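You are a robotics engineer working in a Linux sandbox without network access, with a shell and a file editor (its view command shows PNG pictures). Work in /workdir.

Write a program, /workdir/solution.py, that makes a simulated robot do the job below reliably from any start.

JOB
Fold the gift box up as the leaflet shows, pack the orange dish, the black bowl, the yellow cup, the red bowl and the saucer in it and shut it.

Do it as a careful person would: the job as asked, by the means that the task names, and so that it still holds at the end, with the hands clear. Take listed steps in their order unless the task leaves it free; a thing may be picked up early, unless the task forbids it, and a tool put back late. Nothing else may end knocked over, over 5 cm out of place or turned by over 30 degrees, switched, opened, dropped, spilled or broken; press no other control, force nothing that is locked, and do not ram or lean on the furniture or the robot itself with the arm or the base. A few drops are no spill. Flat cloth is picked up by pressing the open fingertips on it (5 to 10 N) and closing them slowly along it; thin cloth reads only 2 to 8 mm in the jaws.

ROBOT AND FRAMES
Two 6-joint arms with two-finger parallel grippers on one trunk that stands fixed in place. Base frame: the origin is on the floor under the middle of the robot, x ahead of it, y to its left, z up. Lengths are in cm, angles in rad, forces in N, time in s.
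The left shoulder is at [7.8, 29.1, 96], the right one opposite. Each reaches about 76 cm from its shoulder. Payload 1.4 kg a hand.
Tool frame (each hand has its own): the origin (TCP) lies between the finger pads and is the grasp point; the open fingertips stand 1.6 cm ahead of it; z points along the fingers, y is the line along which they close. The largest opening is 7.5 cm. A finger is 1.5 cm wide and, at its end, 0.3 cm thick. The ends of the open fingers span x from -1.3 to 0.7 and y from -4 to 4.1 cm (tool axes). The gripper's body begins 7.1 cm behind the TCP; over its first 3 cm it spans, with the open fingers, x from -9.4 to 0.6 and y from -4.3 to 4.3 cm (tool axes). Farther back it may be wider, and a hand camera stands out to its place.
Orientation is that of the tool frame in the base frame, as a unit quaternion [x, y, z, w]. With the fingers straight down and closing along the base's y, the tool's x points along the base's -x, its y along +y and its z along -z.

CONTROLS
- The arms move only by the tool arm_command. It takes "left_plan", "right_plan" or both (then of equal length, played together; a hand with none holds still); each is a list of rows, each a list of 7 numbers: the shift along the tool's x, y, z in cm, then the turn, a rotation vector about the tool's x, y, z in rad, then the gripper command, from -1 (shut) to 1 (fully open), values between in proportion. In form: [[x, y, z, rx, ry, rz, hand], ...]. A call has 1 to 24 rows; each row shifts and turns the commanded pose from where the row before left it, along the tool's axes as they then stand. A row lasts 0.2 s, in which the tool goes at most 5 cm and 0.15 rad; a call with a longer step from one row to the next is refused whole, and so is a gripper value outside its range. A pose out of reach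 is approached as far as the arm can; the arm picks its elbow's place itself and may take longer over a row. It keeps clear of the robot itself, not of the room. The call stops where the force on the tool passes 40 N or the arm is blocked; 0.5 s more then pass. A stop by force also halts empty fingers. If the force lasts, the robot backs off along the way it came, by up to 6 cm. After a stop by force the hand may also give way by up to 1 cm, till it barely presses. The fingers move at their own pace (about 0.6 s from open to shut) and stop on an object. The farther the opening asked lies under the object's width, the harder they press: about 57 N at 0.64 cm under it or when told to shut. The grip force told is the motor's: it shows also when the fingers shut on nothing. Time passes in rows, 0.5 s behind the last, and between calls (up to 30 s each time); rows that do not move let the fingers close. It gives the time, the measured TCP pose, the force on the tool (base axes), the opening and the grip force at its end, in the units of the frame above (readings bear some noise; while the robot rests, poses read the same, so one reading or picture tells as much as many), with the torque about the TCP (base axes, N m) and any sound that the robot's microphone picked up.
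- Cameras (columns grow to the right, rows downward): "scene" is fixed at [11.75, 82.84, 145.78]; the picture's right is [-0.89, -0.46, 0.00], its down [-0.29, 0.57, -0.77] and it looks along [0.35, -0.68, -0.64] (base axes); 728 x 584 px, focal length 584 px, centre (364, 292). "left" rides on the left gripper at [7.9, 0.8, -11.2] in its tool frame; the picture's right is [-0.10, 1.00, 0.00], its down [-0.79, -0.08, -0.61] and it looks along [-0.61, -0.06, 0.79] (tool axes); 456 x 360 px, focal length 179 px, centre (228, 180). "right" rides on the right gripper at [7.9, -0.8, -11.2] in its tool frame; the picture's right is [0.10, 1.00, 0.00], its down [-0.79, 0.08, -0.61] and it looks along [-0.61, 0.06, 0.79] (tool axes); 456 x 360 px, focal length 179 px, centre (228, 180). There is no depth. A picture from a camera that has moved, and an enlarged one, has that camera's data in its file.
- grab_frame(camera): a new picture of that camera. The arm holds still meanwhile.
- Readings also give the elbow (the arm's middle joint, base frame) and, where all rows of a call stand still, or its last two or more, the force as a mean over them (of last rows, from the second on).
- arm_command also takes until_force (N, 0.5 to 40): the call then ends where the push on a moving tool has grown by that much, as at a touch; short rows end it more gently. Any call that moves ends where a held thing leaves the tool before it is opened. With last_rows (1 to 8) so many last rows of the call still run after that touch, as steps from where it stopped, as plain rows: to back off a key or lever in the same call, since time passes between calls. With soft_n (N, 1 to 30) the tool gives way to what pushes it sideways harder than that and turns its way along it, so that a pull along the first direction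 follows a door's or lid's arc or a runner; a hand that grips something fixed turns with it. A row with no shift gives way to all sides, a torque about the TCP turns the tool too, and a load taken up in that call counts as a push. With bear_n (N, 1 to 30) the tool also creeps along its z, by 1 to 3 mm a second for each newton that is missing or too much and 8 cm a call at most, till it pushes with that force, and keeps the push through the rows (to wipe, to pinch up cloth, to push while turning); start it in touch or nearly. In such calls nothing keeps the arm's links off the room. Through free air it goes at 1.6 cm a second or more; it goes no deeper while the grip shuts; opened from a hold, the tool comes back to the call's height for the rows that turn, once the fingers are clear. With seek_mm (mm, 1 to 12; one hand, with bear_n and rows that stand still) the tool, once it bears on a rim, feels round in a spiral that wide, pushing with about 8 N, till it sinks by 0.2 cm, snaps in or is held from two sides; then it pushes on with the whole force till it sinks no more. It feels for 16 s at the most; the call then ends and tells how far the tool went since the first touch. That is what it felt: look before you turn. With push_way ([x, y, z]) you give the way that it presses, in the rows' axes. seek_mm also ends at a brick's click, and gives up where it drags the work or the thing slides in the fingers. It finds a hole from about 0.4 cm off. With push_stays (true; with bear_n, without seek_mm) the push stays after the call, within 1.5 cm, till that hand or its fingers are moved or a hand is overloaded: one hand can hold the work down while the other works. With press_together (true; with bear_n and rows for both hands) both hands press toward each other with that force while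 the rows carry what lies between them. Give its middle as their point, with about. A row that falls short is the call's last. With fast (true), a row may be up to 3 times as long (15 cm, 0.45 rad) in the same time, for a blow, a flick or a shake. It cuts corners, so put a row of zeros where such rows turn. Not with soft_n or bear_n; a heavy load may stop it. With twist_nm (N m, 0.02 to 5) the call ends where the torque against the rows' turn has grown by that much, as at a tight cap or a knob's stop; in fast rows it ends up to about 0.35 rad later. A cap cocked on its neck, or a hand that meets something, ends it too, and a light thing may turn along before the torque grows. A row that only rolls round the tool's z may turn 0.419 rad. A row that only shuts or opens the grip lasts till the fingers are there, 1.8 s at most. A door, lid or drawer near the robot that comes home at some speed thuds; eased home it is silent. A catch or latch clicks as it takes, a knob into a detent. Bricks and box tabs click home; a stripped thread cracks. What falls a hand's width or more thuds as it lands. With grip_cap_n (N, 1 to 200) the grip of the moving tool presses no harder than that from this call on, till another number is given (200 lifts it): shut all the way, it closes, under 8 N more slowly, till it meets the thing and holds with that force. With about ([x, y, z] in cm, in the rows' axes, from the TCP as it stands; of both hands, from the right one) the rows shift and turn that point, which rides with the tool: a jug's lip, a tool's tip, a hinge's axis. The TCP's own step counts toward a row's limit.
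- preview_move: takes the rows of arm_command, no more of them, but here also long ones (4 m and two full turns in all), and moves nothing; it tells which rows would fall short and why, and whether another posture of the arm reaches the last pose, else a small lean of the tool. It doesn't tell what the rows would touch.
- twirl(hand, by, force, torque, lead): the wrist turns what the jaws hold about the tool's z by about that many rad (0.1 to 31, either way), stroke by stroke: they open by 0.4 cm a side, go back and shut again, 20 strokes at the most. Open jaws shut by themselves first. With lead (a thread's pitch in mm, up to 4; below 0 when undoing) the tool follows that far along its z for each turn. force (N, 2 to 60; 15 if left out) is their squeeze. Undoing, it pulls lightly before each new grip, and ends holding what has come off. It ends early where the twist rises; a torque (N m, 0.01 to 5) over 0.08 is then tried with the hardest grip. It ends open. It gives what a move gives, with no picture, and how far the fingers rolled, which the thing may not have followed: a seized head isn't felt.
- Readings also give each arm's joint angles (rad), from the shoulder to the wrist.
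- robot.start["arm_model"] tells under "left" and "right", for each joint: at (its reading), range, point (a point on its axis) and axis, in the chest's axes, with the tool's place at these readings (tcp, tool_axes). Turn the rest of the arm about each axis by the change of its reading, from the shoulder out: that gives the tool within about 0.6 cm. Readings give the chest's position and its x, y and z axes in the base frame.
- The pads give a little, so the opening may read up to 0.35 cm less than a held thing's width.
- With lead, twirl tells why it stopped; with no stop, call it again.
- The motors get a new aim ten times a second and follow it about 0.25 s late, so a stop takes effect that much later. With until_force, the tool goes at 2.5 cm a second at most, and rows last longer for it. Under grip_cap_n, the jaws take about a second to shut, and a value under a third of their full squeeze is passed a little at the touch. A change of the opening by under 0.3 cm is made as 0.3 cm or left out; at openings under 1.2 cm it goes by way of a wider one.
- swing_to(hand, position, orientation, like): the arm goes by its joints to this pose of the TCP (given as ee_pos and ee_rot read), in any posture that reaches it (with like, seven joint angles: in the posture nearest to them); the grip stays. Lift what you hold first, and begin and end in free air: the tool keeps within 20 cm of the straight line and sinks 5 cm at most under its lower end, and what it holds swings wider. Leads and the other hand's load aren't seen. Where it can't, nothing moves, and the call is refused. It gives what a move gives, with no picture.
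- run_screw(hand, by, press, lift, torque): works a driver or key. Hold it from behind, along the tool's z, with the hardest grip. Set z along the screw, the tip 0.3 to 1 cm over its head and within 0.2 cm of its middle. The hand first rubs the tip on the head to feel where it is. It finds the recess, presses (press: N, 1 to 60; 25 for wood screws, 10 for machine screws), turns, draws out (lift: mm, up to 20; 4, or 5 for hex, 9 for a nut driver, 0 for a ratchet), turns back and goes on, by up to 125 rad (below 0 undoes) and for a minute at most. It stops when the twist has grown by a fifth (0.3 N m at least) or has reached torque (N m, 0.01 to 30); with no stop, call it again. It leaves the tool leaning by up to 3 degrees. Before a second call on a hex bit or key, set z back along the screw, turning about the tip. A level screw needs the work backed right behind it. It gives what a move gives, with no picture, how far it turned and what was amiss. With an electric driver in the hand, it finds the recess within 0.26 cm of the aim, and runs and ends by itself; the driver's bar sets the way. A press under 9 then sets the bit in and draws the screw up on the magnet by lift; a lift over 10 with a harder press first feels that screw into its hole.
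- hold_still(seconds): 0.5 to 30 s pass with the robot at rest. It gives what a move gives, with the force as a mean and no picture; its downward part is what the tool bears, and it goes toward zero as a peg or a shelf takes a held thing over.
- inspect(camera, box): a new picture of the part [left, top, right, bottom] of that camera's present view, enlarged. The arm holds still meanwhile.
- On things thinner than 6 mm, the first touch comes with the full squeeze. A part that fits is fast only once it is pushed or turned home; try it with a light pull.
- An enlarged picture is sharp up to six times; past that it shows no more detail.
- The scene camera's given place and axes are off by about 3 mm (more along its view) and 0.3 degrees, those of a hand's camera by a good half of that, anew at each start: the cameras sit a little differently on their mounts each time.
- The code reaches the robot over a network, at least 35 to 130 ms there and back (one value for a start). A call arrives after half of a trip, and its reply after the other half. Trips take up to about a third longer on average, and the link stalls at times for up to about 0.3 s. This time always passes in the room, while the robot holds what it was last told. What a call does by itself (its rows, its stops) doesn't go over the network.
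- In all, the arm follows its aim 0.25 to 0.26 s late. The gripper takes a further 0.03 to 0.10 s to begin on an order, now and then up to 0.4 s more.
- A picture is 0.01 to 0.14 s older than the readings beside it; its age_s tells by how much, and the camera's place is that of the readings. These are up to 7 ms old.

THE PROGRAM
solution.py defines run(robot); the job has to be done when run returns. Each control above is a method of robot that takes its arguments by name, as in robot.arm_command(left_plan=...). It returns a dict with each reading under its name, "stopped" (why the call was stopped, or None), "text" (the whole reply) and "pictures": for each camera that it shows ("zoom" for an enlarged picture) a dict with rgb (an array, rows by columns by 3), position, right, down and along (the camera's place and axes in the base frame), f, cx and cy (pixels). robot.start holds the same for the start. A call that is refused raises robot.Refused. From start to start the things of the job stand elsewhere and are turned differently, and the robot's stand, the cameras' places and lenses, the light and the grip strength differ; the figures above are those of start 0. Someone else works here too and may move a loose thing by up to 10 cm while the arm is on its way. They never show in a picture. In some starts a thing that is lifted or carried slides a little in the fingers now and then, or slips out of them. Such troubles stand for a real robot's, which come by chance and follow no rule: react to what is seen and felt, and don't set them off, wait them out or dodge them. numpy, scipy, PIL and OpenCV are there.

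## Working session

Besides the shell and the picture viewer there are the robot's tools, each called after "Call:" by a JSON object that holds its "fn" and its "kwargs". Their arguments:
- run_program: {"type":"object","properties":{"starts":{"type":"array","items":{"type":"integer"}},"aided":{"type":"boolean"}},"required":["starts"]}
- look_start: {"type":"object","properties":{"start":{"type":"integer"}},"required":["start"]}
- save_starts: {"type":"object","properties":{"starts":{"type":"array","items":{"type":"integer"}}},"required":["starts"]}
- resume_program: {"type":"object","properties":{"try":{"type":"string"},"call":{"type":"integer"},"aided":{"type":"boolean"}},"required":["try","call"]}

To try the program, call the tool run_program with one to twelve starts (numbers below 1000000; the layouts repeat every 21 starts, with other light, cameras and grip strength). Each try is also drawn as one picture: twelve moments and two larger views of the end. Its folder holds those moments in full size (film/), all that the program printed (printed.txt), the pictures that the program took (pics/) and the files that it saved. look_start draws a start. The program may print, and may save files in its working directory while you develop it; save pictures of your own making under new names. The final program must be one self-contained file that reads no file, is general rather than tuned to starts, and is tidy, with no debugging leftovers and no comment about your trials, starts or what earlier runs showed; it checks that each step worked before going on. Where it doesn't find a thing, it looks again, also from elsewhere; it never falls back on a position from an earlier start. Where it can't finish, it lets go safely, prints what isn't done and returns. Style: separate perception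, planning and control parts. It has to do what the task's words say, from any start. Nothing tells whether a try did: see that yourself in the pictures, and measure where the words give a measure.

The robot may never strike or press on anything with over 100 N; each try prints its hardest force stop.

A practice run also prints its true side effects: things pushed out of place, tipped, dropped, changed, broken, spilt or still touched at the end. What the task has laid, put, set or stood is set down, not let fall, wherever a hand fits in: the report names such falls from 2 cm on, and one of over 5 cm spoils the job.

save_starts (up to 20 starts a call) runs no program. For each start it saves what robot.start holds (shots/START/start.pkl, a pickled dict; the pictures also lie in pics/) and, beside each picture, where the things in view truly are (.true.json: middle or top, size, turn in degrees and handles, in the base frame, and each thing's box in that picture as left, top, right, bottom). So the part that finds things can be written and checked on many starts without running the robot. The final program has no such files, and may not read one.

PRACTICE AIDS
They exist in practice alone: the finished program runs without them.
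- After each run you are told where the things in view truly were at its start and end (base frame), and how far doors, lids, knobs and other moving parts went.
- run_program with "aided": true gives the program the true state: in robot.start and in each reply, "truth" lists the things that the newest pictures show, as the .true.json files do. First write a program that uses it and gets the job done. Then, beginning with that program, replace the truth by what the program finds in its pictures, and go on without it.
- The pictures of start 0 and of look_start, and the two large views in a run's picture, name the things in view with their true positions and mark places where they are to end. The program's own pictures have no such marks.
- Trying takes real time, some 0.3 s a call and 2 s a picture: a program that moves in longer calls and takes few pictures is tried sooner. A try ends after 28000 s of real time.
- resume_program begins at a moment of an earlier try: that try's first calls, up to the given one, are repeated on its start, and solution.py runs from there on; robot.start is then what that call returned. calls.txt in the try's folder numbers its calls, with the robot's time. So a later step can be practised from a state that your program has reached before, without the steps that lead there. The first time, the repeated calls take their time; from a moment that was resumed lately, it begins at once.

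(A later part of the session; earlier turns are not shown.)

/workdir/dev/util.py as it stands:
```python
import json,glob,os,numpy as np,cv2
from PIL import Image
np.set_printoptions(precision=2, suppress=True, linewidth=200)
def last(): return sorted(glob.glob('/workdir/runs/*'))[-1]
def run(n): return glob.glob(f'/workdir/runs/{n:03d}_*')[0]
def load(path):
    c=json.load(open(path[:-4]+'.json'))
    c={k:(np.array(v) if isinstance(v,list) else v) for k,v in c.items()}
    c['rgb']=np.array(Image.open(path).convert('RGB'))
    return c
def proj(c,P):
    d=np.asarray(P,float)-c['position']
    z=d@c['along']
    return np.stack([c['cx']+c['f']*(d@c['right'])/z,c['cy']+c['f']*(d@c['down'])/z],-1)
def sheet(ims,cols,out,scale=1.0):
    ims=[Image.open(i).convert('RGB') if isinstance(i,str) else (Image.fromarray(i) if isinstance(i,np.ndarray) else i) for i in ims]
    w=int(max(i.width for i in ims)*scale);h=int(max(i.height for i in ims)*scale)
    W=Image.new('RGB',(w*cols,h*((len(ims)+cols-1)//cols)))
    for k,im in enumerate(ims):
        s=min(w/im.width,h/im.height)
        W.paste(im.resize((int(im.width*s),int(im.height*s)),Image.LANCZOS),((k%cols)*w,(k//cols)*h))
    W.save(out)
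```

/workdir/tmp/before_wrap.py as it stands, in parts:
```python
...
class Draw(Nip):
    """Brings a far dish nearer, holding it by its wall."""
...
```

```bash
cd /workdir && d=runs/095_start123; wc -l $d/calls.txt; ls $d/pics/*.png | wc -l; grep -n -E 'grab|inspect' $d/calls.txt | tail -120 | awk '{print}' | cut -c1-90 | head -130; ls $d/pics/*.png | sed 's/.*\///' | sort -n | tail -130 | tr '\n' ' '
```

```text
799 runs/095_start123/calls.txt
175
247:247 604.3 s grab_frame
248:248 604.6 s inspect
251:251 610.3 s grab_frame
253:253 614.5 s grab_frame
258:258 622.2 s grab_frame
265:265 643.8 s grab_frame
267:267 650.0 s grab_frame
271:271 656.3 s grab_frame
291:291 690.7 s grab_frame
293:293 697.2 s grab_frame
297:297 703.1 s grab_frame
317:317 737.2 s grab_frame
319:319 741.8 s grab_frame
323:323 748.8 s grab_frame
340:340 789.5 s grab_frame
343:343 797.8 s grab_frame
347:347 807.6 s grab_frame
349:349 813.9 s grab_frame
356:356 827.8 s grab_frame
359:359 837.0 s grab_frame
369:369 864.2 s grab_frame
370:370 866.5 s inspect
372:372 868.7 s grab_frame
378:378 887.4 s grab_frame
379:379 889.6 s inspect
381:381 892.1 s grab_frame
388:388 916.1 s grab_frame
390:390 920.1 s grab_frame
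401:401 947.3 s grab_frame
402:402 948.2 s inspect
404:404 950.6 s grab_frame
407:407 959.3 s grab_frame
413:413 968.6 s grab_frame
416:416 976.4 s grab_frame
425:425 999.8 s grab_frame
426:426 1000.8 s inspect
428:428 1003.2 s grab_frame
430:430 1006.0 s grab_frame
437:437 1025.8 s grab_frame
438:438 1028.0 s inspect
440:440 1030.8 s grab_frame
447:447 1054.1 s grab_frame
448:448 1056.2 s inspect
450:450 1058.8 s grab_frame
453:453 1068.1 s grab_frame
461:461 1082.4 s grab_frame
464:464 1090.7 s grab_frame
473:473 1115.3 s grab_frame
475:475 1117.8 s grab_frame
484:484 1142.0 s grab_frame
486:486 1145.5 s grab_frame
496:496 1169.8 s grab_frame
498:498 1173.0 s grab_frame
505:505 1196.0 s grab_frame
507:507 1200.8 s grab_frame
511:511 1208.1 s grab_frame
520:520 1233.3 s grab_frame
521:521 1234.7 s inspect
523:523 1237.7 s grab_frame
527:527 1244.6 s grab_frame
534:534 1267.6 s grab_frame
537:537 1278.4 s grab_frame
541:541 1281.6 s grab_frame
543:543 1284.3 s grab_frame
549:549 1296.3 s grab_frame
555:555 1306.9 s grab_frame
557:557 1312.9 s grab_frame
559:559 1314.4 s grab_frame
561:561 1317.1 s grab_frame
568:568 1331.1 s grab_frame
575:575 1343.8 s grab_frame
578:578 1355.2 s grab_frame
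583:583 1362.9 s grab_frame
589:589 1375.6 s grab_frame
591:591 1381.1 s grab_frame
595:595 1384.0 s grab_frame
597:597 1386.5 s grab_frame
603:603 1401.3 s grab_frame
609:609 1411.3 s grab_frame
612:612 1419.8 s grab_frame
615:615 1421.9 s grab_frame
617:617 1424.6 s grab_frame
623:623 1439.9 s grab_frame
630:630 1451.0 s grab_frame
633:633 1461.0 s grab_frame
637:637 1464.5 s grab_frame
639:639 1467.3 s grab_frame
645:645 1481.0 s grab_frame
652:652 1492.1 s grab_frame
655:655 1503.2 s grab_frame
659:659 1510.7 s grab_frame
682:682 1571.4 s grab_frame
683:683 1579.3 s inspect
686:686 1589.7 s grab_frame
688:688 1597.7 s grab_frame
692:692 1611.2 s grab_frame
695:695 1618.4 s grab_frame
698:698 1625.5 s grab_frame
704:704 1635.0 s grab_frame
706:706 1640.1 s grab_frame
709:709 1646.9 s grab_frame
713:713 1654.6 s grab_frame
717:717 1668.5 s grab_frame
723:723 1678.0 s grab_frame
725:725 1683.8 s grab_frame
730:730 1700.2 s grab_frame
736:736 1711.8 s grab_frame
739:739 1718.8 s grab_frame
742:742 1726.9 s grab_frame
745:745 1736.1 s grab_frame
750:750 1752.8 s grab_frame
753:753 1760.8 s grab_frame
759:759 1772.1 s grab_frame
761:761 1776.5 s grab_frame
764:764 1783.9 s grab_frame
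769:769 1791.9 s grab_frame
788:788 1842.5 s grab_frame
791:791 1854.0 s grab_frame
796:796 1879.0 s grab_frame
798:798 1886.7 s grab_frame
235_right.png 237_left.png 242_right.png 253_right.png 255_right.png 260_left.png 269_left.png 270_zoom.png 272_right.png 276_left.png 287_left.png 288_zoom.png 291_left.png 293_left.png 298_right.png 306_right.png 308_left.png 312_right.png 333_right.png 336_left.png 340_right.png 361_right.png 363_left.png 367_right.png 385_right.png 388_right.png 392_right.png 394_right.png 402_right.png 405_left.png 416_left.png 417_zoom.png 419_left.png 425_left.png 426_zoom.png 428_left.png 436_left.png 438_left.png 449_left.png 450_zoom.png 452_left.png 456_right.png 462_right.png 465_left.png 474_left.png 475_zoom.png 477_left.png 479_left.png 487_left.png 488_zoom.png 490_left.png 497_left.png 498_zoom.png 500_left.png 504_right.png 512_right.png 515_left.png 524_left.png 526_left.png 536_left.png 538_left.png 548_left.png 550_left.png 558_left.png 560_right.png 564_left.png 573_left.png 574_zoom.png 576_right.png 580_left.png 588_left.png 591_right.png 595_right.png 597_right.png 603_right.png 609_right.png 612_right.png 614_right.png 616_right.png 623_right.png 630_right.png 633_right.png 638_right.png 644_right.png 646_right.png 651_right.png 653_right.png 659_right.png 665_right.png 668_left.png 671_left.png 673_left.png 679_left.png 686_left.png 690_left.png 694_left.png 696_left.png 702_left.png 709_left.png 712_right.png 716_left.png 740_left.png 741_zoom.png 744_left.png 746_right.png 750_left.png 754_left.png 757_left.png 763_left.png 765_left.png 768_left.png 772_left.png 776_right.png 782_right.png 784_right.png 789_left.png 796_left.png 799_left.png 802_left.png 805_left.png 810_right.png 813_right.png 819_right.png 821_right.png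 824_right.png 829_left.png 849_left.png 852_left.png 857_left.png 859_left.png 
```

```bash
cd /workdir && cat > tmp/late.py <<'E'
import sys,glob,re
sys.path.insert(0,'/workdir/dev')
from util import *
from PIL import ImageDraw
d=sys.argv[1]; lo,hi=int(sys.argv[2]),int(sys.argv[3])
ps=sorted(glob.glob(d+'/pics/*.png'),key=lambda p:int(os.path.basename(p).split('_')[0]))
g=[l for l in open(d+'/calls.txt') if 'grab' in l or 'inspect' in l]
ims=[]
for p,l in zip(ps[-len(g):],g):
    n=int(l.split()[0])
    if lo<=n<=hi:
        im=Image.open(p).convert('RGB')
        im=im.resize((456,360)) if 'zoom' in p else im
        ImageDraw.Draw(im).text((5,5),f"{n} {os.path.basename(p)[:-4]}",fill=(255,255,0),font_size=22)
        ims.append(im)
sheet(ims,int(sys.argv[4]) if len(sys.argv)>4 else 5,'/workdir/tmp/late.png',float(sys.argv[5]) if len(sys.argv)>5 else 0.8)
E
python3 tmp/late.py runs/095_start123 645 799 6 0.7; sed -n '655,700p' runs/095_start123/calls.txt | cut -c1-160
```

```text
655 1503.2 s grab_frame
656 1505.7 s arm_command
657 1507.7 s arm_command
658 1510.6 s arm_command
659 1510.7 s grab_frame
660 1513.4 s arm_command
661 1518.9 s arm_command
662 1520.3 s arm_command
663 1525.1 s arm_command
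664 1529.2 s arm_command
665 1531.2 s arm_command
666 1535.4 s arm_command
667 1536.6 s arm_command
668 1539.1 s arm_command
669 1540.7 s arm_command
670 1542.4 s arm_command
671 1544.2 s arm_command
672 1546.1 s arm_command
673 1548.0 s arm_command
674 1549.8 s arm_command
675 1551.6 s arm_command
676 1553.5 s arm_command
677 1556.3 s arm_command
678 1557.3 s arm_command
679 1559.2 s arm_command
680 1562.6 s arm_command
681 1571.3 s hold_still
682 1571.4 s grab_frame
683 1579.3 s inspect
684 1585.3 s arm_command
685 1589.6 s arm_command
686 1589.7 s grab_frame
687 1597.6 s arm_command
688 1597.7 s grab_frame
689 1602.5 s arm_command
690 1607.2 s arm_command
691 1611.1 s arm_command
692 1611.2 s grab_frame
693 1616.2 s arm_command
694 1618.3 s arm_command
695 1618.4 s grab_frame
696 1623.2 s arm_command
697 1625.4 s arm_command
698 1625.5 s grab_frame
699 1627.3 s arm_command
700 1628.2 s arm_command
```

View /workdir/tmp/late.png

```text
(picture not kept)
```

```bash
cd /workdir && sed -n '/    def pinch_again/,$p' src/f_job.py
```

```text
    def pinch_again(self, task):
        hand, style = self.get_ready(task, 6)
        self.rig.settle(hand, task.goals(self.box, style)[0], 0.3, 8)
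        self.pinch_walls(task, self.box)
        self.review_result(hand, task)

    def pinch_walls(self, task, box, holder=None):
        """Pinches both walls hard at the floor, then lightly higher up, which draws the tabs down into their slots."""
        hand, style, arm = task.way.hand, task.way.style, self.arms[task.way.hand]
        path = [task.pinch(box, style, *stage) for stage in ((3.0, 1.9, 3), (2.0, 2.15, 4), (1.0, 2.4, 4))]
        self.insist(hand, path, 4, holder, dwell=2, grip_cap_n=200)
        short = np.clip((arm.point(path[-1].at) - path[-1].point)[2], 0.0, 1.0)
        self.insist(hand, [path[-1].but(-1.5 * short * UP)], 4, holder, dwell=2)
        path = [task.pinch(box, style, 1.0 - short, width, 0) for width in (2.0, 1.5, 1.0) for _ in range(3)]
        self.insist(hand, path, 4, holder)
        self.clench(hand, path[-1])
        high = task.pinch(box, style, 2.8, 1.0, 0)
        for squeeze in (8, 12, 18, None):
            here = unloaded(arm.goal).but(point=arm.point(arm.goal.at))
            path = [here] + [here.but(opening=opening) for opening in steps(0.6, 2.2, 0.4)]
            self.insist(hand, path + [high.but(opening=2.2)], 5, holder, dwell=1, grip_cap_n=200)
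            if self.belief.locked or not squeeze:
                break
            low = task.pinch(box, style, 0.9, 1.0, squeeze + 2).but(opening=0.0)
            self.insist(hand, [high.but(opening=0.0)], 4, holder, dwell=8, grip_cap_n=squeeze)
            self.insist(hand, [high.but(opening=0.0, force=low.force / 2), low], 3, holder, dwell=3)
        self.insist(hand, [high.but(6 * UP, opening=2.6)], 7, holder)

    def seat(self, task):
        hand, style = self.get_ready(task, 4)
        goal = task.goals(self.box, style)[0]
        self.rig.settle(hand, unloaded(goal).but(UP), 0.2)
        self.insist(hand, [goal.but(force=-press * UP) for press in (4, 8, 12, 16, 20, 25) for _ in range(3)], 4)
        self.lift(hand, 6)
        if self.belief.locked:
            self.belief.expect_angles(task.outcome(self.box), dict.fromkeys(FRONT[1:], 0.5 * DEG))
        self.review_result(hand, task)

    def lift_lid(self, task):
        hand, style = self.get_ready(task, 6)
        box, first = self.box, self.box.fold("back wall")
        astride = task.goal(box, style, first, 2.4)
        self.rig.move({hand: [astride.backed(4.5)]}, 8, free=True)
        self.rig.settle(hand, astride, 0.3, 8)
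        self.insist(hand, [astride.but(opening=1.0), astride.but(opening=0.0)], 5, dwell=4, grip_cap_n=16)
        self.insist(hand, [task.goal(box, style, angle) for angle in steps(first, task.peak, 4 * DEG)], 7)
        self.wait(4)
        rest = 13 * DEG
        box = box.folded("back wall", rest)
        path = [unloaded(task.goal(box, style, angle)) for angle in steps(task.peak, rest, 5 * DEG)]
        path += [task.goal(box, style, rest, opening) for opening in (0.6, 1.2, 2.4)]
        self.insist(hand, path + [path[-1].backed(6)], 8)
        self.lift(OTHER[hand], 8, task.holding.opening)
        self.belief.loosen("flap", 5 * DEG)
        self.review_result(hand, task)

    def sweep(self, task, box, first, last, speed=8):
        path = [task.goal(box, task.way.style, angle) for angle in steps(first, last, 3 * DEG)]
        self.insist(task.way.hand, path, speed)

    def push_lid(self, task):
        hand, style = self.get_ready(task, 5)
        box = self.box
        self.rig.settle(hand, unloaded(task.goals(box, style)[0]), 0.4, 8)
        self.sweep(task, box, task.rest(box), task.peak)
        self.wait(4)
        path = [unloaded(task.goal(box, style, angle)) for angle in steps(task.peak, 44 * DEG, 4 * DEG)]
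        self.insist(hand, path + [path[-1].backed(6)], 8)
        self.lift(OTHER[hand], 8, task.holding.opening)
        self.review_result(hand, task, 6)

    def shut(self, task):
        hand, style = self.get_ready(task, 5)
        box, other, horn = self.box, OTHER[hand], task.holding

        def lean(first, last, slack, press):
            return [horn.leaning(box, task.holder.style, angle, slack, press) for angle in steps(first, last, 6 * DEG)]

        def bear(angle, press):
            """Returns whether the lid has come down to the angle."""
            goal = task.goal(box, style, angle)
            self.insist(hand, [goal.but(force=-press * UP)], 4, dwell=2)
            return self.arms[hand].point()[2] < goal.point[2] + 0.1

        self.rig.settle(hand, unloaded(task.goals(box, style)[0]), 0.4, 8)
        self.sweep(task, box, task.rest(box), task.UPRIGHT)
        loose = [horn.leaning(box, task.holder.style, angle, horn.snug(horn.WIDE) + 0.35 - horn.snug(angle))
                 for angle in (0, 0, 0, *steps(0, horn.WIDE, 6 * DEG))]
        self.insist(other, loose + lean(horn.WIDE, horn.WIDE, 0, 3), 5)
        self.sweep(task, box, task.UPRIGHT, task.LANDED, 6)
        bear(task.LANDED, 2)
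        self.insist(other, lean(horn.WIDE, horn.STEEP, 0.1, 2), 3, dwell=1)
        for angle in steps(task.LANDED, task.GUIDED, 4.5 * DEG):
            bear(angle, 3)
        guided = any(bear(task.GUIDED, press) for press in (4, 6, 8, 10, 12))
        if not guided:
            self.lift(hand, 15)
        path = lean(horn.STEEP, 45 * DEG, 0.4, 0)
        self.insist(other, path + [path[-1].backed(2), path[-1].backed(9)], 5)
        if guided:
            for press in (5, 9):
                bear(task.peak, press)
            self.wait(4)
            self.lift(hand, 15)
        self.wait(8)
        self.belief.loosen_place(0.4 if guided else 1.0)
        self.review(hand, task.chain[:1], task.guesses(self.box) if guided else task.failures(self.box))

    def press_lid(self, task):
        hand, style = self.get_ready(task, 6)
        goal = task.goals(self.box, style)[0]
        self.insist(hand, [unloaded(goal), goal], 4, dwell=2)
        self.wait(8)
        self.lift(hand, 15)
        self.wait(8)
        self.review_result(hand, task)


# ======================================================================================
# Control: the dishes
# ======================================================================================

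class Packing(Looking):
    GRIP, PAD_GIVE = 20.0, 0.15

    def spot_dish(self, hand, name, around, half, least=0.2):
        """Where the hand's camera sees a dish on the level of a point near it; None if it doesn't."""
        view = self.rig.view(hand)
        score, centre = self.room.sighting(view, colour_kinds(view), DISHES[name], around, (half, half))
        return vec(*centre) if score > least + 0.02 * half else None

    def approach(self, hand, name, goal):
        """Takes a hand to a goal from which it sees a dish; returns where that stands."""
        planned = self.room.dishes[name]
        self.rest(OTHER[hand])
        self.travel(hand, goal)
        centre = self.spot_dish(hand, name, planned, 13)
        if centre is None:
            centre = self.spot_dish(hand, name, planned, 3)
        if centre is None:
            del self.room.dishes[name]
        else:
            self.room.dishes[name] = centre
        if centre is None or np.linalg.norm(centre - planned) > 3:
            raise Changed(f"the {name} isn't where it was")
        return centre

    def spot_closely(self, hand, name, around, half):
        centre = self.spot_dish(hand, name, around, half)
        if centre is None:
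            raise Setback(f"the {name} can't be seen from close by")
        return centre

    def feel_table(self, hand, path):
        """Goes on from a path till the fingertips touch the table; returns how high that seems to be."""
        arm, goal = self.arms[hand], path[-1]
        touch = goal.but((TABLE - lowest_tip(goal.tcp, goal.rot, goal.opening)) * UP, force=-4 * UP)
        self.insist(hand, path + [touch], 4, dwell=1)
        return lowest_tip(*arm.pose(), arm.opening)

    def rake(self, task):
        name, hand, (length, heading, lean, roll, _) = task.name, task.way.hand, task.way.style
        pose = heading + self.box.yaw, lean, roll
        centre = self.approach(hand, name, task.goal(self.room.dishes[name], *pose, 1).but(task.OVER * UP))
        before = task.goal(centre, *pose, 7)
        self.rig.settle(hand, before.but(3.5 * UP), 0.4, 8)
        level = self.feel_table(hand, [before.but(UP), before]) + self.PAD_GIVE
        self.lift(hand, 4)
        self.rig.settle(hand, task.goal(vec(*centre[:2], level), *pose).but(task.OVER * UP), 0.4, 8)
        centre = self.spot_closely(hand, name, vec(*centre[:2], level), 3.5)
        first, last = (task.goal(centre, *pose, drawn).but(force=-task.PRESS * UP) for drawn in (0, length))
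        self.rig.settle(hand, unloaded(first).but(2.8 * UP), 0.2, 8)
        del self.room.dishes[name]
        self.insist(hand, [unloaded(first), first, first, last, last], 3)
        self.insist(hand, [unloaded(last).but(height * UP) for height in (0, 0, 3, task.OVER)], 5, free=True)
        centre = self.spot_dish(hand, name, vec(*last.point[:2], TABLE), 6)
        if centre is not None:
            self.room.dishes[name] = centre

    def take(self, task):
        """Grips a dish, after feeling the table beside it; returns the goal at which it does."""
        name, hand, (_, heading, lean) = task.name, task.taken.hand, task.taken.style
        arm, heading = self.arms[hand], heading + self.box.yaw
        taking = task.taking(self.box, self.room.dishes[name])
        centre = self.approach(hand, name, taking.goal(self.room.dishes[name], heading, lean).backed(6))
        self.rig.settle(hand, taking.goal(centre, heading, lean).backed(3), 0.2, 8)
        centre = self.spot_closely(hand, name, centre, 2)
        goal = taking.goal(centre, heading, lean)
        centre[2] = self.feel_table(hand, [goal.backed(2), goal])
        felt = self.spot_dish(hand, name, centre + self.PAD_GIVE * UP, 1.5, 0.6)
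        if felt is not None:
            # a leaning hand's camera sees the dish edge on
            centre[:2] += (felt - centre)[:2] * (1.0 if lean < 18 * DEG else 0.4)
        goal = taking.goal(centre, heading, lean)
        self.insist(hand, [goal], 4, dwell=1)
        for dwell in (6, 3, 3, 3):
            self.insist(hand, [goal.but(opening=0.0)], 4, dwell=dwell, grip_cap_n=self.GRIP)
            if arm.squeeze > self.GRIP / 2:
                break
        return goal

    def holds(self, task):
        arm = self.arms[task.way.hand]
        return arm.squeeze > 3 and task.width - 0.9 < arm.opening < task.width + 0.5

    def set_down(self, hand, goal):
        """Lowers a held dish till it bears on what is under it, and opens the jaws slowly."""
        arm, holding = self.arms[hand], goal.but(opening=None)
        self.rig.settle(hand, holding.but(3 * UP), 0.2, 8)
        self.insist(hand, [holding.but(UP), holding, holding.but(force=-3.5 * UP)], 3, dwell=1)
        down = holding.but(point=arm.point(goal.at), force=-UP)
        path = [down.but(opening=opening) for opening in steps(arm.opening, goal.opening, 0.4) for _ in range(2)]
        self.insist(hand, path, 4, dwell=2)
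        self.insist(hand, [unloaded(path[-1]).but(height * UP) for height in (0, 2.5, 7)], 5, free=True)

    def bring(self, task, taken):
        """Takes a dish from the goal at which it was gripped to the task's spot."""
        hand, name, style = task.way.hand, task.name, task.way.style
        arm = self.arms[hand]

        def check_grip():
            if not self.holds(task):
                raise Setback(f"the {name} isn't in the hand")

        check_grip()
        self.rig.move({hand: [taken.but(7 * UP, opening=None)]}, 8, free=True)
        check_grip()
        self.travel(hand, task.goals(self.box, style)[1], name)
        check_grip()
        if isinstance(task, Pack):
            view = self.rig.view(hand)
            view.hide(arm.point(TIP - UP) + (DISHES[name].points - UP) * 1.3, 0.3)
            if not (self.belief.update(view, 0.55) or self.belief.update(self.picture("scene"))):
                raise Setback("the box isn't as expected")
        self.set_down(hand, task.goals(self.box, style)[0])

    def transfer(self, task):
        """Moves a dish, or puts it back if it can't be brought to its spot; then looks where it stands."""
        hand, name, taken = task.way.hand, task.name, self.take(task)
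        try:
            self.bring(task, taken)
        except Setback:
            if self.holds(task):
                self.rig.move({hand: [unloaded(self.arms[hand].goal).but(5 * UP, opening=None)]}, 8, free=True)
                self.travel(hand, taken.but(7 * UP), name)
                self.set_down(hand, taken)
            raise
        finally:
            del self.room.dishes[name]
        centre = self.spot_dish(hand, name, self.box.point(task.way.style[0]), 3)
        if centre is not None:
            self.room.dishes[name] = centre

    def nudge(self, task):
        hand, style = task.way.hand, task.way.style
        self.rest(OTHER[hand])
        self.travel(hand, task.goals(self.box, style)[-1])
        self.confirm(hand, self.box)
        within, drawn, _ = task.goals(self.box, style)
        self.rig.settle(hand, within.but(2 * UP), 0.2, 8)
        self.insist(hand, [within, within, drawn], 3, dwell=1)
        back = 0.5 * unit(within.point - drawn.point)
        self.insist(hand, [drawn.but(back + height * UP) for height in (0, 7)], 5, free=True)
        self.belief.contents[task.name] = task.spot
        self.belief.loosen_place(0.3)
        self.confirm(hand, self.box)

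    def count_packed(self):
        """A dish that is seen to lie in the box is packed."""
        for name, centre in list(self.room.dishes.items()):
            spot = self.box.local(centre)
            if self.belief.locked and np.abs(spot[:2]).max() < 7.5:
                self.belief.contents[name] = vec(*spot[:2], CARD)
                del self.room.dishes[name]


# ======================================================================================
# The job
# ======================================================================================

class Job(Folding, Packing):
    SKILLS = {Drag: Folding.drag, Slide: Folding.drag, Prise: Folding.prise, Bend: Folding.bend,
              Flatten: Folding.flatten, Swing: Folding.swing, Raise: Folding.raise_front, Break: Folding.break_top,
              Tuck: Folding.tuck, Pinch: Folding.pinch_again, Seat: Folding.seat, Lift: Folding.lift_lid,
              Push: Folding.push_lid, Shut: Folding.shut, Press: Folding.press_lid,
              Rake: Packing.rake, Park: Packing.transfer, Pack: Packing.transfer, Nudge: Packing.nudge}
    SETBACKS = 6

    def __init__(self, robot):
        super().__init__(robot)
        self.doubts = None      # after a setback, the creases that may have changed
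        self.guesses = []       # and the shapes that they may have made

    def carry_out(self, task):
        """Makes one attempt at a task."""
        if self.planner.attempts[str(task)] >= task.tries:
            raise Failed(f"no attempt to {task} has worked")
        try:
            self.SKILLS[type(task)](self, task)
        except Changed as change:
            print(f"{task}: {change}")
            self.let_go_of_all()
        except MISHAPS as setback:
            print(f"{task}: {setback}")
            self.doubts = [name for name in task.touched if not (self.belief.locked and name in FRONT)]
            self.guesses = task.guesses(self.box, 10)[::-1]
        finally:
            self.planner.note(task)

    def take_stock(self):
        self.let_go_of_all()
        self.belief.loosen_place(1.5)
        for name in self.doubts:
            self.belief.loosen(name, 15 * DEG)
        self.review(self.nearer_hands()[0], self.doubts, self.guesses)
        self.doubts, self.guesses = None, []

    def nearer_hands(self):
        return sorted(HANDS, key=lambda hand: np.linalg.norm(self.arms[hand].point() - self.box.point(UP)))

    def check_lid(self):
        """An open box has the outline of a shut one; but from above, it shows the dishes."""
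        camera = next((hand for hand in self.nearer_hands() if self.go_to_see(hand, self.box.point(UP))), "scene")
        if sum(score > 0.3 for score, _ in self.room.sightings_in(self.box, self.picture(camera)).values()) > 1:
            self.doubts, self.guesses = LID, Shut().failures(self.box)
            raise Setback("the lid isn't shut")

    def step(self):
        """Does the next task; returns whether there was one."""
        if self.doubts is not None:
            self.take_stock()
        self.seek_dishes()
        self.count_packed()
        task = self.planner.plan(self.box)
        if task:
            self.carry_out(task)
        else:
            self.check_lid()
            for hand in HANDS:
                self.rest(hand)
        return task is not None

    def work(self):
        setbacks = 0
        while True:
            try:
                if not self.step():
                    return
                setbacks = 0
            except MISHAPS as setback:
                print(setback)
                setbacks += 1
                self.doubts = list(self.doubts or []) if setbacks < 3 else [
                    name for name in NAMES[1:] if not (self.belief.locked and name in FRONT)]
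                if setbacks == self.SETBACKS:
                    raise

    def give_up(self, reason):
        self.let_go_of_all()
        for hand in HANDS:
            with contextlib.suppress(*MISHAPS):
                self.rest(hand)
        left = dict.fromkeys(str(task) for task, _ in self.planner.remaining(self.box))
        print(f"Stopped, as {reason}. Not done: {', '.join(left) or 'clear the hands'}.")


def run(robot):
    job = Job(robot)
    try:
        job.survey()
        job.work()
        print("The box is folded, packed and shut.")
    except (Failed, *MISHAPS) as reason:
        job.give_up(reason)
```

```bash
cd /workdir && cat dev/mk.sh dev/mk2.sh; cat tmp/full.py; ls dev; sed -n '659,682p' runs/095_start123/calls.txt; python3 - <<'E'
import sys
sys.path.insert(0,'/workdir/dev')
from util import *
d='/workdir/runs/095_start123/'
sheet([d+'film/09_1382s.png',d+'film/10_1618s.png',d+'film/11_1892s.png',d+'pics/716_left.png',d+'pics/852_left.png',d+'pics/857_left.png'],3,'/workdir/tmp/a.png',0.85)
E
```

```text
#!/bin/bash
# usage: mk.sh body.py [run call]
cd /workdir
cat src/[a-y]_*.py dev/dbg.py > solution.py
if [ -n "$2" ]; then echo "STATE='$(base64 -w0 runs/$(printf %03d $2)_*$4/s$3.pkl)'" >> solution.py; else echo "STATE=None" >> solution.py; fi
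cat $1 >> solution.py
python3 -m py_compile solution.py
#!/bin/bash
# usage: mk2.sh body.py run:start:call ...
cd /workdir
cat src/[a-y]_*.py dev/dbg.py > solution.py
body=$1; shift
echo "STATE=[" >> solution.py
for a in "$@"; do IFS=: read r s c <<< "$a"; echo "'$(base64 -w0 runs/$(printf %03d $r)_start$s/s$c.pkl)'," >> solution.py; done
echo "]" >> solution.py
cat $body >> solution.py
python3 -m py_compile solution.py; ls -la solution.py
def main(job):
    orig=Job.step
    def step(self):
        if self.rig.robot.n>1050: raise SystemError
        return orig(self)
    Job.step=step
    job.work()
base0.py
c.py
d.sh
dbg.py
dbg_old.py
exp.py
kin.py
l.sh
lib.py
mk.sh
mk2.sh
off.py
pics.py
util.py
v.sh
vb.py
659 1510.7 s grab_frame
660 1513.4 s arm_command
661 1518.9 s arm_command
662 1520.3 s arm_command
663 1525.1 s arm_command
664 1529.2 s arm_command
665 1531.2 s arm_command
666 1535.4 s arm_command
667 1536.6 s arm_command
668 1539.1 s arm_command
669 1540.7 s arm_command
670 1542.4 s arm_command
671 1544.2 s arm_command
672 1546.1 s arm_command
673 1548.0 s arm_command
674 1549.8 s arm_command
675 1551.6 s arm_command
676 1553.5 s arm_command
677 1556.3 s arm_command
678 1557.3 s arm_command
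679 1559.2 s arm_command
680 1562.6 s arm_command
681 1571.3 s hold_still
682 1571.4 s grab_frame
```

View /workdir/tmp/a.png

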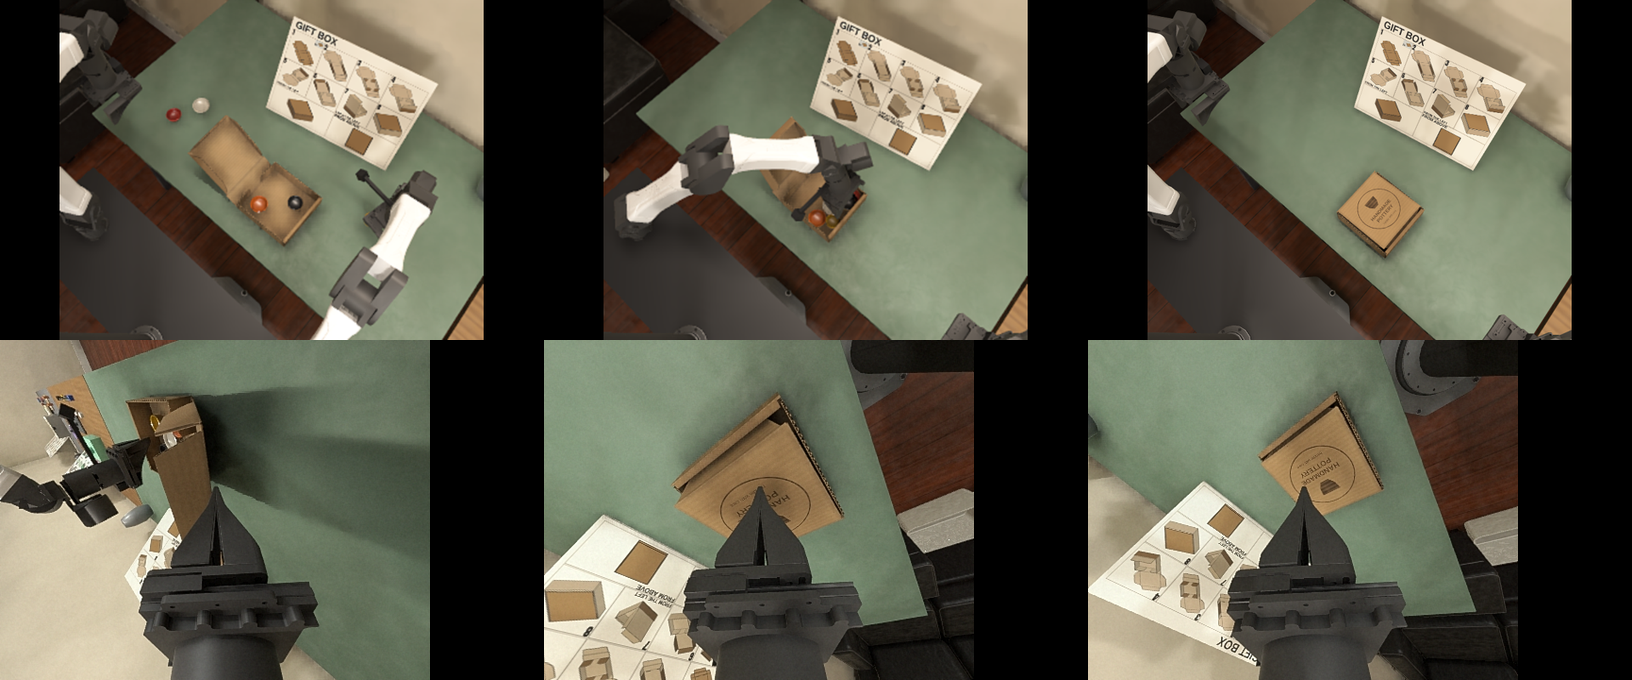

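```bash
cd /workdir && cat dev/dbg.py; sed -n '/^class Belief/,/^class [A-Z]/p' src/c_see*.py | head -220
```

```text
import pickle, traceback, base64, time, json, zlib, sys, types
np.set_printoptions(precision=2, suppress=True, linewidth=200)
LOG=open('log.txt','w'); DET=open('detail.txt','w')
def det(*a): print(*a,file=DET,flush=True)
def log(*a): print(*a,file=LOG,flush=True); det(*a)
D=math.degrees; RAD=math.radians
def overlay(box,view):
    z=2 if view.rgb.shape[1]<500 else 1.25
    im=cv2.resize(view.rgb,None,fx=z,fy=z,interpolation=cv2.INTER_CUBIC).copy()
    index,points,across,miss,w=match_rims(box,view,3)
    for p,m,ww in zip(view.project(points)[0],miss,w):
        cv2.circle(im,tuple(((p+.5)*z*4).astype(int).tolist()),5,(0,255,0) if ww>.2 and abs(m)<1.5*(1 if z==2 else 2) else (255,0,0),-1,cv2.LINE_AA,2)
    return im
class Spy:
    def __init__(s,robot,n): s.r=robot; s.n=n; s.start=robot.start; s.Refused=robot.Refused; s.truth={}; s.fresh={}; s.t=0; s.upd(robot.start)
    def upd(s,r):
        if r.get('truth'):
            s.fresh={t['name']:t for t in r['truth']}; s.truth.update(s.fresh)
        s.t=r.get('t',s.t)
    def __getattr__(s,name):
        def f(**k):
            s.n+=1
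            r=getattr(s.r,name)(**k); s.upd(r)
            if r.get('stopped'): (det if 'left the tool' in r['stopped'] else log)('  ',s.n,'STOP',r['stopped'][11:62])
            for l in r['text'].split('\n'):
                if any(w in l for w in('click','heard','short','thud')) and name!='preview_move': log('  ',s.n,'TXT',l.replace('out of reach, approached as far as the arm can','SHORT')[:130])
            return r
        return f
def tname(n): return 'gift box '+n.replace('near','left').replace('far','right').replace('wing','lid wing').replace('flap','lid flap')
def short(n): return 'Fw' if n=='far wing' else ''.join(w[0] for w in n.split()) if ' ' in n else n
def state_line(rig,names=None,truth=None):
    b=rig.box; T=truth or rig.robot.fresh; t=T.get('gift box'); out=[]
    for n in NAMES[1:]:
        now=T.get(tname(n),{}).get('now'); a=D(b.angles[n])
        if (names is None and abs(a)>3 and not 83<a<93) or n in (names or ()) or (now is not None and abs(now-a)>(5 if names is None else 7) and n not in('wall top','inner wall')):
            out.append(f"{short(n)} {a:.0f}"+(f"±{D(rig.belief.spread(n)):.0f}" if rig.belief.spread(n)>.04 else '')+(f"/{now:.0f}" if now is not None else ''))
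    return f"{b.x:.0f},{b.y:.0f},{D(b.yaw):.0f}"+(f"(e{math.hypot(t['centre'][0]-b.x,t['centre'][1]-b.y):.1f})"+(f" tilt{t['tilt']}" if t['tilt']>2 else '') if t else '')+' '+' '.join(out)
def show(rig,hand,goal):
    a=rig.arms[hand]; b=rig.box; at=goal.at
    det(f"   {rig.robot.n} {hand[0]} at",b.local(a.point(at)).round(1),'goal',b.local(goal.point).round(1),'drot',np.degrees(b.rot.T@rotvec_of(a.pose()[1]@goal.rot.T)).round(),'F',(b.rot.T@a.load(at)).round(),'o',a.opening,a.squeeze,rig.devs[hand].split(']')[1])
def freeze(job):
    r=job.rig.robot; job.rig.robot=None; pic=job.rig.scene_picture; job.rig.scene_picture={**pic,'rgb':np.zeros_like(pic['rgb'])}
    try: return pickle.dumps((r.n,r.truth,job))
    finally: job.rig.robot=r; job.rig.scene_picture=pic
_m=sys.modules.setdefault('sol',types.ModuleType('sol'))
for _k,_v in list(globals().items()):
    if isinstance(_v,type) and _v.__module__==Job.__module__: setattr(_m,_k,_v)
for _k,_v in vars(_m).items():
    if isinstance(_v,type): _v.__module__='sol'
def mark(job,tag=''):
    open(f's{job.rig.robot.n}.pkl','wb').write(zlib.compress(freeze(job)))
    if tag: log('MARK',job.rig.robot.n,tag)
def tfold(rig,n): return RAD(rig.robot.truth[tname(n)]['now'])
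_update=Belief.update
def update(self,view,*a,**k):
    rig=JOB.rig; before=(self.mean.copy(),self.cov.copy()); ok=_update(self,view,*a,**k); f=self.last_fit
    d={k:v for k,v in vars(view).items() if k not in('log','rgb')}
    open(f'v{rig.robot.n:04d}.pkl','wb').write(zlib.compress(pickle.dumps((before,d,cv2.imencode('.png',view.rgb)[1],rig.robot.fresh,self.mean,self.locked,self.contents))))
    det(f" {rig.robot.n} {'look' if ok else 'NOFIT'} {'scene' if view.rgb.shape[1]>500 else 'hand'} sh{f.share:.2f}/{f.matched}/{f.surprise:.0f}",state_line(rig))
    if not ok: NOFIT.append(rig.robot.n)
    cv2.imwrite(f'o{rig.robot.n:04d}.jpg',overlay(rig.box,view)[...,::-1],[1,85])
    return ok
NOFIT=[]
Belief.update=update
_spot=Packing.spot_dish
def spot(self,hand,name,around,half,least=0.2):
    view=self.rig.view(hand); score,centre=self.room.sighting(view,colour_kinds(view),DISHES[name],around,(half,half)); centre=vec(*centre); t=self.rig.robot.fresh.get(name)
    det(f' {self.rig.robot.n} spot {name} {score:.2f}',centre.round(1),t and (t['centre'],t.get('tilt')))
    im=cv2.resize(view.rgb,None,fx=2,fy=2,interpolation=cv2.INTER_CUBIC)
    for p in view.project(centre+DISHES[name].points)[0]: cv2.circle(im,tuple(((p+.5)*8).astype(int).tolist()),5,(0,255,0),-1,cv2.LINE_AA,2)
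    cv2.imwrite(f'o{self.rig.robot.n:04d}.jpg',im[...,::-1],[1,85])
    return centre if score>least+0.02*half else None
Packing.spot_dish=spot
_move=Rig.move
def move(self,goals,speed=10.0,free=False,**k):
    _move(self,goals,speed,free,**k)
    if not free:
        for h in goals: show(self,h,goals[h][-1])
Rig.move=move
_play=Rig.play
def play(self,plans,**k):
    n0=self.robot.n; ends={h:self.arms[h].aim_pose for h in plans}
    def dev(h,pose): a=self.arms[h]; return f"{h[0]} dev {(pose[0]-a.read_pose[0]).round(1)} {np.linalg.norm(pose[0]-a.read_pose[0]):.1f} {np.linalg.norm(rotvec_of(pose[1]@a.read_pose[1].T)):.2f} W{np.linalg.norm(a.wrench[:3]):.0f}"
    try: _play(self,plans,**k)
    except Setback as e:
        if 'stopped in row' in str(e) and 'left the' not in str(e):
            row=int(str(e).split()[3])+24*(self.robot.n-n0-1)
            for h,rows in plans.items():
                t,R=ends[h]
                for r in rows[row:][::-1]: R=R@turn(r[3:6]).T; t=t-R@vec(*r[:3])
                log('     ',dev(h,(t,R)),row,len(rows))
        raise
    self.devs={h:dev(h,ends[h]) for h in plans}
Rig.play=play
def print(*a,**k):
    import builtins
    builtins.print(*a,**k) if k else (det if 'stopped in' in str(a[0]) else log)('  !',*a)
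_carry_out=Job.carry_out
def carry_out(self,task):
    r=self.rig.robot; mark(self); w=task.way; n,t=r.n,r.t; NOFIT.clear()
    head=f"{n} {type(task).__name__} {short(task.name)} {w.hand[0]}({','.join(f'{x:.1f}' for x in w.style if np.ndim(x)==0)})"
    det('##',head,task.holder and task.holder.style)
    try: _carry_out(self,task)
    finally:
        extra=''
        if task.name in DISHES:
            c=self.room.dishes.get(task.name); T=r.truth.get(task.name)
            extra=f" at {self.belief.contents.get(task.name) if c is None else self.box.local(c).round(1)} want {np.round(getattr(task,'spot',w.style[0])[:2],1)}"+(f" true {self.box.local(T['centre']).round(1)} tilt {T.get('tilt')}" if T else '')
        if isinstance(task,(Drag,Slide)): extra=f"want {(task.path[-1]*vec(1,1,57.3)).round()} yaw/{r.fresh.get('gift box',{}).get('yaw')}"
        names=FRONT if isinstance(task,Roll) else ['back wall','lid'] if isinstance(task,(Lift,Push,Press)) else [task.name]
        log(head,f'{r.t-t:.0f}s',state_line(self.rig,names),extra,f'nofit{sorted(set(NOFIT))}' if NOFIT else '')
Job.carry_out=carry_out
def peek(job,tag,hand,names=('front wall','wall top','inner wall'),cams=('scene',)):
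    f={}
    for c in (*cams,hand): job.rig.call('grab_frame',camera=c); f.update(job.rig.robot.fresh)
    a=job.arms[hand]; b=job.box; t=f.get('gift box',{})
    log(f"  {job.rig.robot.n} t{job.rig.robot.t:.0f} {tag}",' '.join(f"{short(n)} {f[tname(n)]['now']:.0f}" for n in names if tname(n) in f),t.get('centre'),t.get('yaw'),t.get('tilt'),f"S{a.squeeze:.0f} o{a.opening:.2f}",b.local(a.point(a.goal.at)).round(1),b.local(a.goal.point).round(1),(b.rot.T@a.load(a.goal.at)).round())
def main(job): job.work()
def run(robot):
    global JOB
    t0=time.time()
    try:
        if STATE:
            n,truth,JOB=min((pickle.loads(zlib.decompress(base64.b64decode(x))) for x in ([STATE] if isinstance(STATE,str) else STATE)),key=lambda m:sum(np.abs(a.read_pose[0]-robot.start[h+'_ee_pos']).sum() for h,a in m[2].arms.items())); JOB.rig.robot=Spy(robot,n); JOB.rig.robot.truth=truth
            for a in JOB.arms.values():
                if hasattr(a,'sag'): a.aim=a.aim-a.sag; a.aim_pose=forward(a.hand,a.aim); del a.sag
        else:
            JOB=Job(Spy(robot,0)); JOB.survey(); log('begin',state_line(JOB.rig),list(JOB.room.dishes))
        main(JOB)
    except Exception: log(traceback.format_exc()[-500:])
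    log(f'end {JOB.rig.robot.n} t{JOB.rig.robot.t:.0f} wall {time.time()-t0:.0f}')
_learn=Arm.note_free
def learn(self):
    lag=self.aim-self.q-JOINT_SLACK*self.heading
    if abs(lag).max()>0.025: det(f'  {JOB.rig.robot.n} RESYNC',self.hand[0],(lag*1000).round())
    _learn(self)
Arm.note_free=learn
Belief.guesses=[]; Belief.rumours=[]; Job.guesses=[]
class Belief:
    """Joint estimate, with covariance, of the box and of the errors of arms and scene camera.

    An arm's part holds joint offsets (6), a shift (3), sag under its own weight (3), give under
    load (6) and a local remainder (6) that fades as the arm moves on.
    """

    ARM = {"left": slice(0, 24), "right": slice(24, 48)}
    SCENE = slice(48, 54)
    INDEX = {name: 54 + i for i, name in enumerate(["x", "y", "yaw"] + NAMES[1:])}
    LOCAL_SPREAD, SCENE_SPREAD = np.repeat([0.13, 0.004], 3), np.repeat([0.35, 0.005], 3)

    def __init__(self):
        arm = np.concatenate([[0.01] * 3, [0.05] * 3, [1.0] * 3, [0.02] * 3, [0.06] * 6, self.LOCAL_SPREAD])
        spread = np.concatenate([arm, arm, self.SCENE_SPREAD, [9, 10, 0.35], [0.003] * 14])
        self.mean = np.zeros(len(spread))
        self.mean[self.INDEX["x"]] = 43.0       # the box is first looked for in front of the robot
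        self.cov = np.diag(spread ** 2)
        self.locked, self.contents = False, {}
        self.unseen = set()                     # creases that have changed since a picture showed them
        self.guesses = []                       # shapes that they may have made, with the spreads of their angles
        self.rumours = []                       # unexpected shapes seen only once, with the cameras' places
        for part in self.ARM.values():
            self.mean[part][12:18] = 0.1
            self.tie_shift_to_offsets(part)

    def tie_shift_to_offsets(self, part):
        """The readings place a downward tool to about a centimetre, whatever its turn's error."""
        hand = "left" if part.start == 0 else "right"
        q = inverse(hand, vec(40, 15 * HANDS[hand], TABLE + 8), np.diag([-1.0, 1, -1]))
        rows = self.arm_twist(hand, q, np.zeros(6))[:3]
        gain = self.cov @ rows.T @ np.linalg.inv(rows @ self.cov @ rows.T + 0.7 ** 2 * np.eye(3))
        self.cov = self.cov - gain @ rows @ self.cov

    def arm_twist(self, hand, q, strain):
        """The matrix that gives, from the state, the twist of the true tool from the read one."""
        tcp, rot, (shoulder, elbow, pitch, wrist) = arm_chain(hand, q)
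        jac = jacobian(hand, q, tcp)
        out = rz(-HANDS[hand] * q[0])[:, 0]
        levers = vec((pitch + 0.5 * elbow - 1.5 * shoulder) @ out / 50 - 1, (pitch - elbow) @ out / 25 - 1,
                     (wrist + 3 * rot[:, 2] - pitch) @ out / 10)
        matrix = np.zeros((6, len(self.mean)))
        matrix[:, self.ARM[hand]] = np.hstack([jac, np.eye(6, 3), jac[:, 1:4] * levers, -jac * strain, np.eye(6)])
        return matrix

    def arm_moved(self, hand, joint_change):
        local = np.arange(self.ARM[hand].stop - 6, self.ARM[hand].stop)
        keep = math.exp(-np.linalg.norm(joint_change * vec(2, 2, 2, 1, 1, 0.5)) / 1.0)
        self.mean[local] *= keep
        self.cov[local] *= keep
        self.cov[:, local] *= keep
        self.cov[local, local] += (1 - keep ** 2) * self.LOCAL_SPREAD ** 2

    @property
    def box(self):
        value = {name: float(self.mean[i]) for name, i in self.INDEX.items()}
        return Box(value.pop("x"), value.pop("y"), value.pop("yaw"), value, self.locked, self.contents)

    def spread(self, name):
        index = [self.INDEX[crease] for crease in creases_of(name)]
        return math.sqrt(self.cov[np.ix_(index, index)].sum())

    def unsure(self):
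        return [name for name in NAMES[1:] if name != "wall top" and self.spread(name) > 0.06]

    def expect(self, name, value, spread):
        """Starts a quantity anew from a guess."""
        i = self.INDEX[name]
        self.mean[i], self.cov[i], self.cov[:, i] = value, 0, 0
        self.cov[i, i] = spread ** 2

    def expect_angles(self, box, spreads):
        for name, spread in spreads.items():
            self.expect(name, box.angles[name], spread)

    def loosen(self, name, spread):
        self.cov[self.INDEX[name], self.INDEX[name]] += spread ** 2

    def loosen_place(self, shift):
        for name, spread in (("x", shift), ("y", shift), ("yaw", shift / 12)):
            self.loosen(name, spread)

    def slid(self, place):
        """The box has been taken to about a place."""
        for name, value, spread in zip(("x", "y", "yaw"), place, (1.0, 1.0, 0.08)):
            self.expect(name, value, spread)

    def lock(self):
        """The tabs have clicked, which squares the front wall and the sides; the inner wall may be a little high."""
        self.locked = True
        for name in ("front wall", "near side", "far side", "near front ear", "far front ear"):
            self.expect(name, 89.5 * DEG, 1.5 * DEG)
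        self.expect("wall top", 81 * DEG, 0.5 * DEG)
        self.expect("inner wall", 98 * DEG, 0.5 * DEG)

    def search(self, view, seed=0):
        """Moves the estimate to where the card's silhouette fits the picture, however far that is."""
        view.correct(self.mean)
        box, generator = self.box, np.random.default_rng(seed)
        points, signs = silhouette_points(box, view)
        likeness = np.tanh(2 * np.log(rough_card_likeness(view.log) / 0.25 + 1e-3)) * (view.hidden == 0)
        rows = np.vstack([view.twist_per_state, np.eye(len(self.mean))[[self.INDEX[k] for k in ("x", "y", "yaw")]]])
        prior = rows @ self.cov @ rows.T + 1e-10 * np.eye(9)
        root, mean, cov = np.linalg.cholesky(prior), np.zeros(9), 2.5 * np.eye(9)
        for count in (1200, 500, 400, 300, 300, 300, 300):
            draws = generator.multivariate_normal(mean, cov, count)
            scores = silhouette_scores(box, view, points, signs, likeness.astype(np.float32), draws @ root.T)
            best = draws[np.argsort(dot(draws, draws) - scores)[:35]]
            mean, cov = best.mean(0), 1.2 * np.cov(best.T) + 0.1 * cov
        self.mean = self.mean + self.cov @ rows.T @ np.linalg.solve(prior, root @ mean)

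    def rim_rows(self, box, view, span, wanted):
        """Linearised equations from a view, the visible rim points and which of them lie on edges."""
        reach = int(np.clip(span * view.scale(box), 2, 40))
        index, points, across, miss, weight = match_rims(box, view, reach, wanted)
        pixels, depth = view.project(points)
        lateral = dot(across, pixels - view.centre)
        grad = np.column_stack([view.f * across, -lateral]) / depth[:, None] @ view.rot.T
        rows = np.hstack([-grad, np.cross(grad, points - view.moved_pivot)]) @ view.twist_per_state
        rows[:, self.INDEX["x"]], rows[:, self.INDEX["y"]] = grad[:, 0], grad[:, 1]
        rows[:, self.INDEX["yaw"]] = np.cross(points - box.point(UP), grad)[:, 2]
        frames = box.frames()
        for name in NAMES[1:]:
            rot, shift = frames[name]
            moment = np.cross(points - rot @ PANELS[name].hinge - shift, grad) @ (rot @ PANELS[name].axis)
            rows[:, self.INDEX[name]] = moment * CARRIED[name][RIM_PANEL[index]]
        noise = np.hypot(0.5, 0.06 * view.f / depth)
        found = (weight > np.where(RIM_CREASE[index], 0.15, 0.3)) & (np.abs(miss) < 2.5 * noise)
        return rows / noise[:, None], miss / noise, weight, np.maximum(1, 0.3 * reach / noise), index, found

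    def fit(self, view, prior, span, wanted=None):
        """Draws the model onto the edges that lie within span cm of it."""
        precision = np.linalg.inv(self.cov)
        spans = [span]
        while spans[-1] > 0.26:
            spans.append(max(0.25, spans[-1] * 0.75))
        for span in [spans[0]] + spans + [0.25]:
            view.correct(self.mean)
            rows, miss, weight, width, index, found = self.rim_rows(self.box, view, span, wanted)
            step = np.zeros(len(prior))
            for _ in range(3):
                trust = 0.25 * weight * np.minimum(width, 3) / (width ** 2 + (miss - rows @ step) ** 2)
                normal = (rows.T * trust) @ rows + precision
                step = np.linalg.solve(normal, (rows.T * trust) @ miss + precision @ (prior - self.mean))
            self.mean = self.mean + step
        view.correct(self.mean)
        cov = np.linalg.inv(normal)
        return Fit(self.mean, (cov + cov.T) / 2, (self.mean - prior) @ precision @ (self.mean - prior), index, found)

    def scan(self, view, names, known):
        """Tries the angles of one crease, or of two in a row, and takes the best supported."""
        box, kinds, gap = self.box, card_or_table(view), 0.25 * len(names)
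        grids = [np.arange(-0.1, 1.65 if name == "front wall" else 2.2,
                           gap / max(4.0, PANELS[name].length * {"back wall": 3, "front wall": 1.7}.get(name, 1)))
                 for name in names]
        shapes = [box.copy(**dict(zip(names, angles))) for angles in itertools.product(*grids)]
        scores = np.array([0.5 * cv2.sumElems(kinds * silhouette(shape, view))[0] / view.scale(box) ** 2
                           - sum(2 * math.log1p(((shape.angles[name] - box.angles[name]) / self.spread(name)) ** 2 / 4)
                                 for name in names) for shape in shapes])
        best = max(np.argsort(-scores)[:130],
                   key=lambda k: scores[k] + rim_support(shapes[k], view, CARRIED[names[0]] & known, 0.6 * gap))
        for name in names:
            self.mean[self.INDEX[name]] = shapes[best].angles[name]

    def attempt(self, view, prior, span, tried):
        """Fits the panels whose angles are known, then finds the others, unless that fit has been tried before."""
        unsure = self.unsure()

        def known():
            return ~np.any([CARRIED[name] for name in unsure] + [np.zeros(len(NAMES), bool)], 0)

        view.correct(self.mean)
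        learn_card_colour(self.box, view)
        fit = self.fit(view, prior, span, known())
        marks = view.project(card_points(self.box)[CARD_PANEL == 0])[0]
        if any(np.abs(marks - other).mean() < 0.1 * view.scale(self.box) for other in tried):
            return None
        tried.append(marks)
        if unsure:
            while unsure:
                names = [unsure.pop(0)]
                if names == ["front wall"] and "inner wall" in unsure:
                    names.append(unsure.pop(unsure.index("inner wall")))
                self.scan(view, names, known())
            fit = self.fit(view, prior, 0.5)
        fit.judge(self.box, view, self.unseen)
        return fit

    def best_fit(self, view):
        """The best of some fits from several beginnings; the belief is left as it was."""
        prior, fits, tried = self.mean, [], []
        for seed, span in enumerate((0.8, 0.8, 1.3, 0.5)):
            self.mean = prior.copy()
            if seed:
                self.search(view, seed)
            if fit := self.attempt(view, prior, span, tried):
                fits.append(fit)
                if fit.share > 0.88 and fit.surprise < 25 and (seed or fit.matched > 120):
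                    break
        self.mean = prior
        return max(fits, key=lambda fit: fit.merit)

    def guessing(self, box, spreads):
        """A copy of the belief in which some creases start anew from those of a box."""
        other = copy.deepcopy(self)
        other.expect_angles(box, spreads)
        return other

    def doubting(self, astray):
        """A copy of the belief in which the creases that could have led some panels astray are all but unknown."""
        other = copy.deepcopy(self)
        for name in astray:
            if name not in FRONT + LID and PANELS[name].parent in astray:
                continue
            for crease in chain_of(name):
                if not (self.locked and crease in FRONT):
                    guess = (25 * DEG, 15 * DEG) if crease == "wall top" else (self.box.angles[crease], 40 * DEG)
                    other.expect(crease, *guess)
        return other
```

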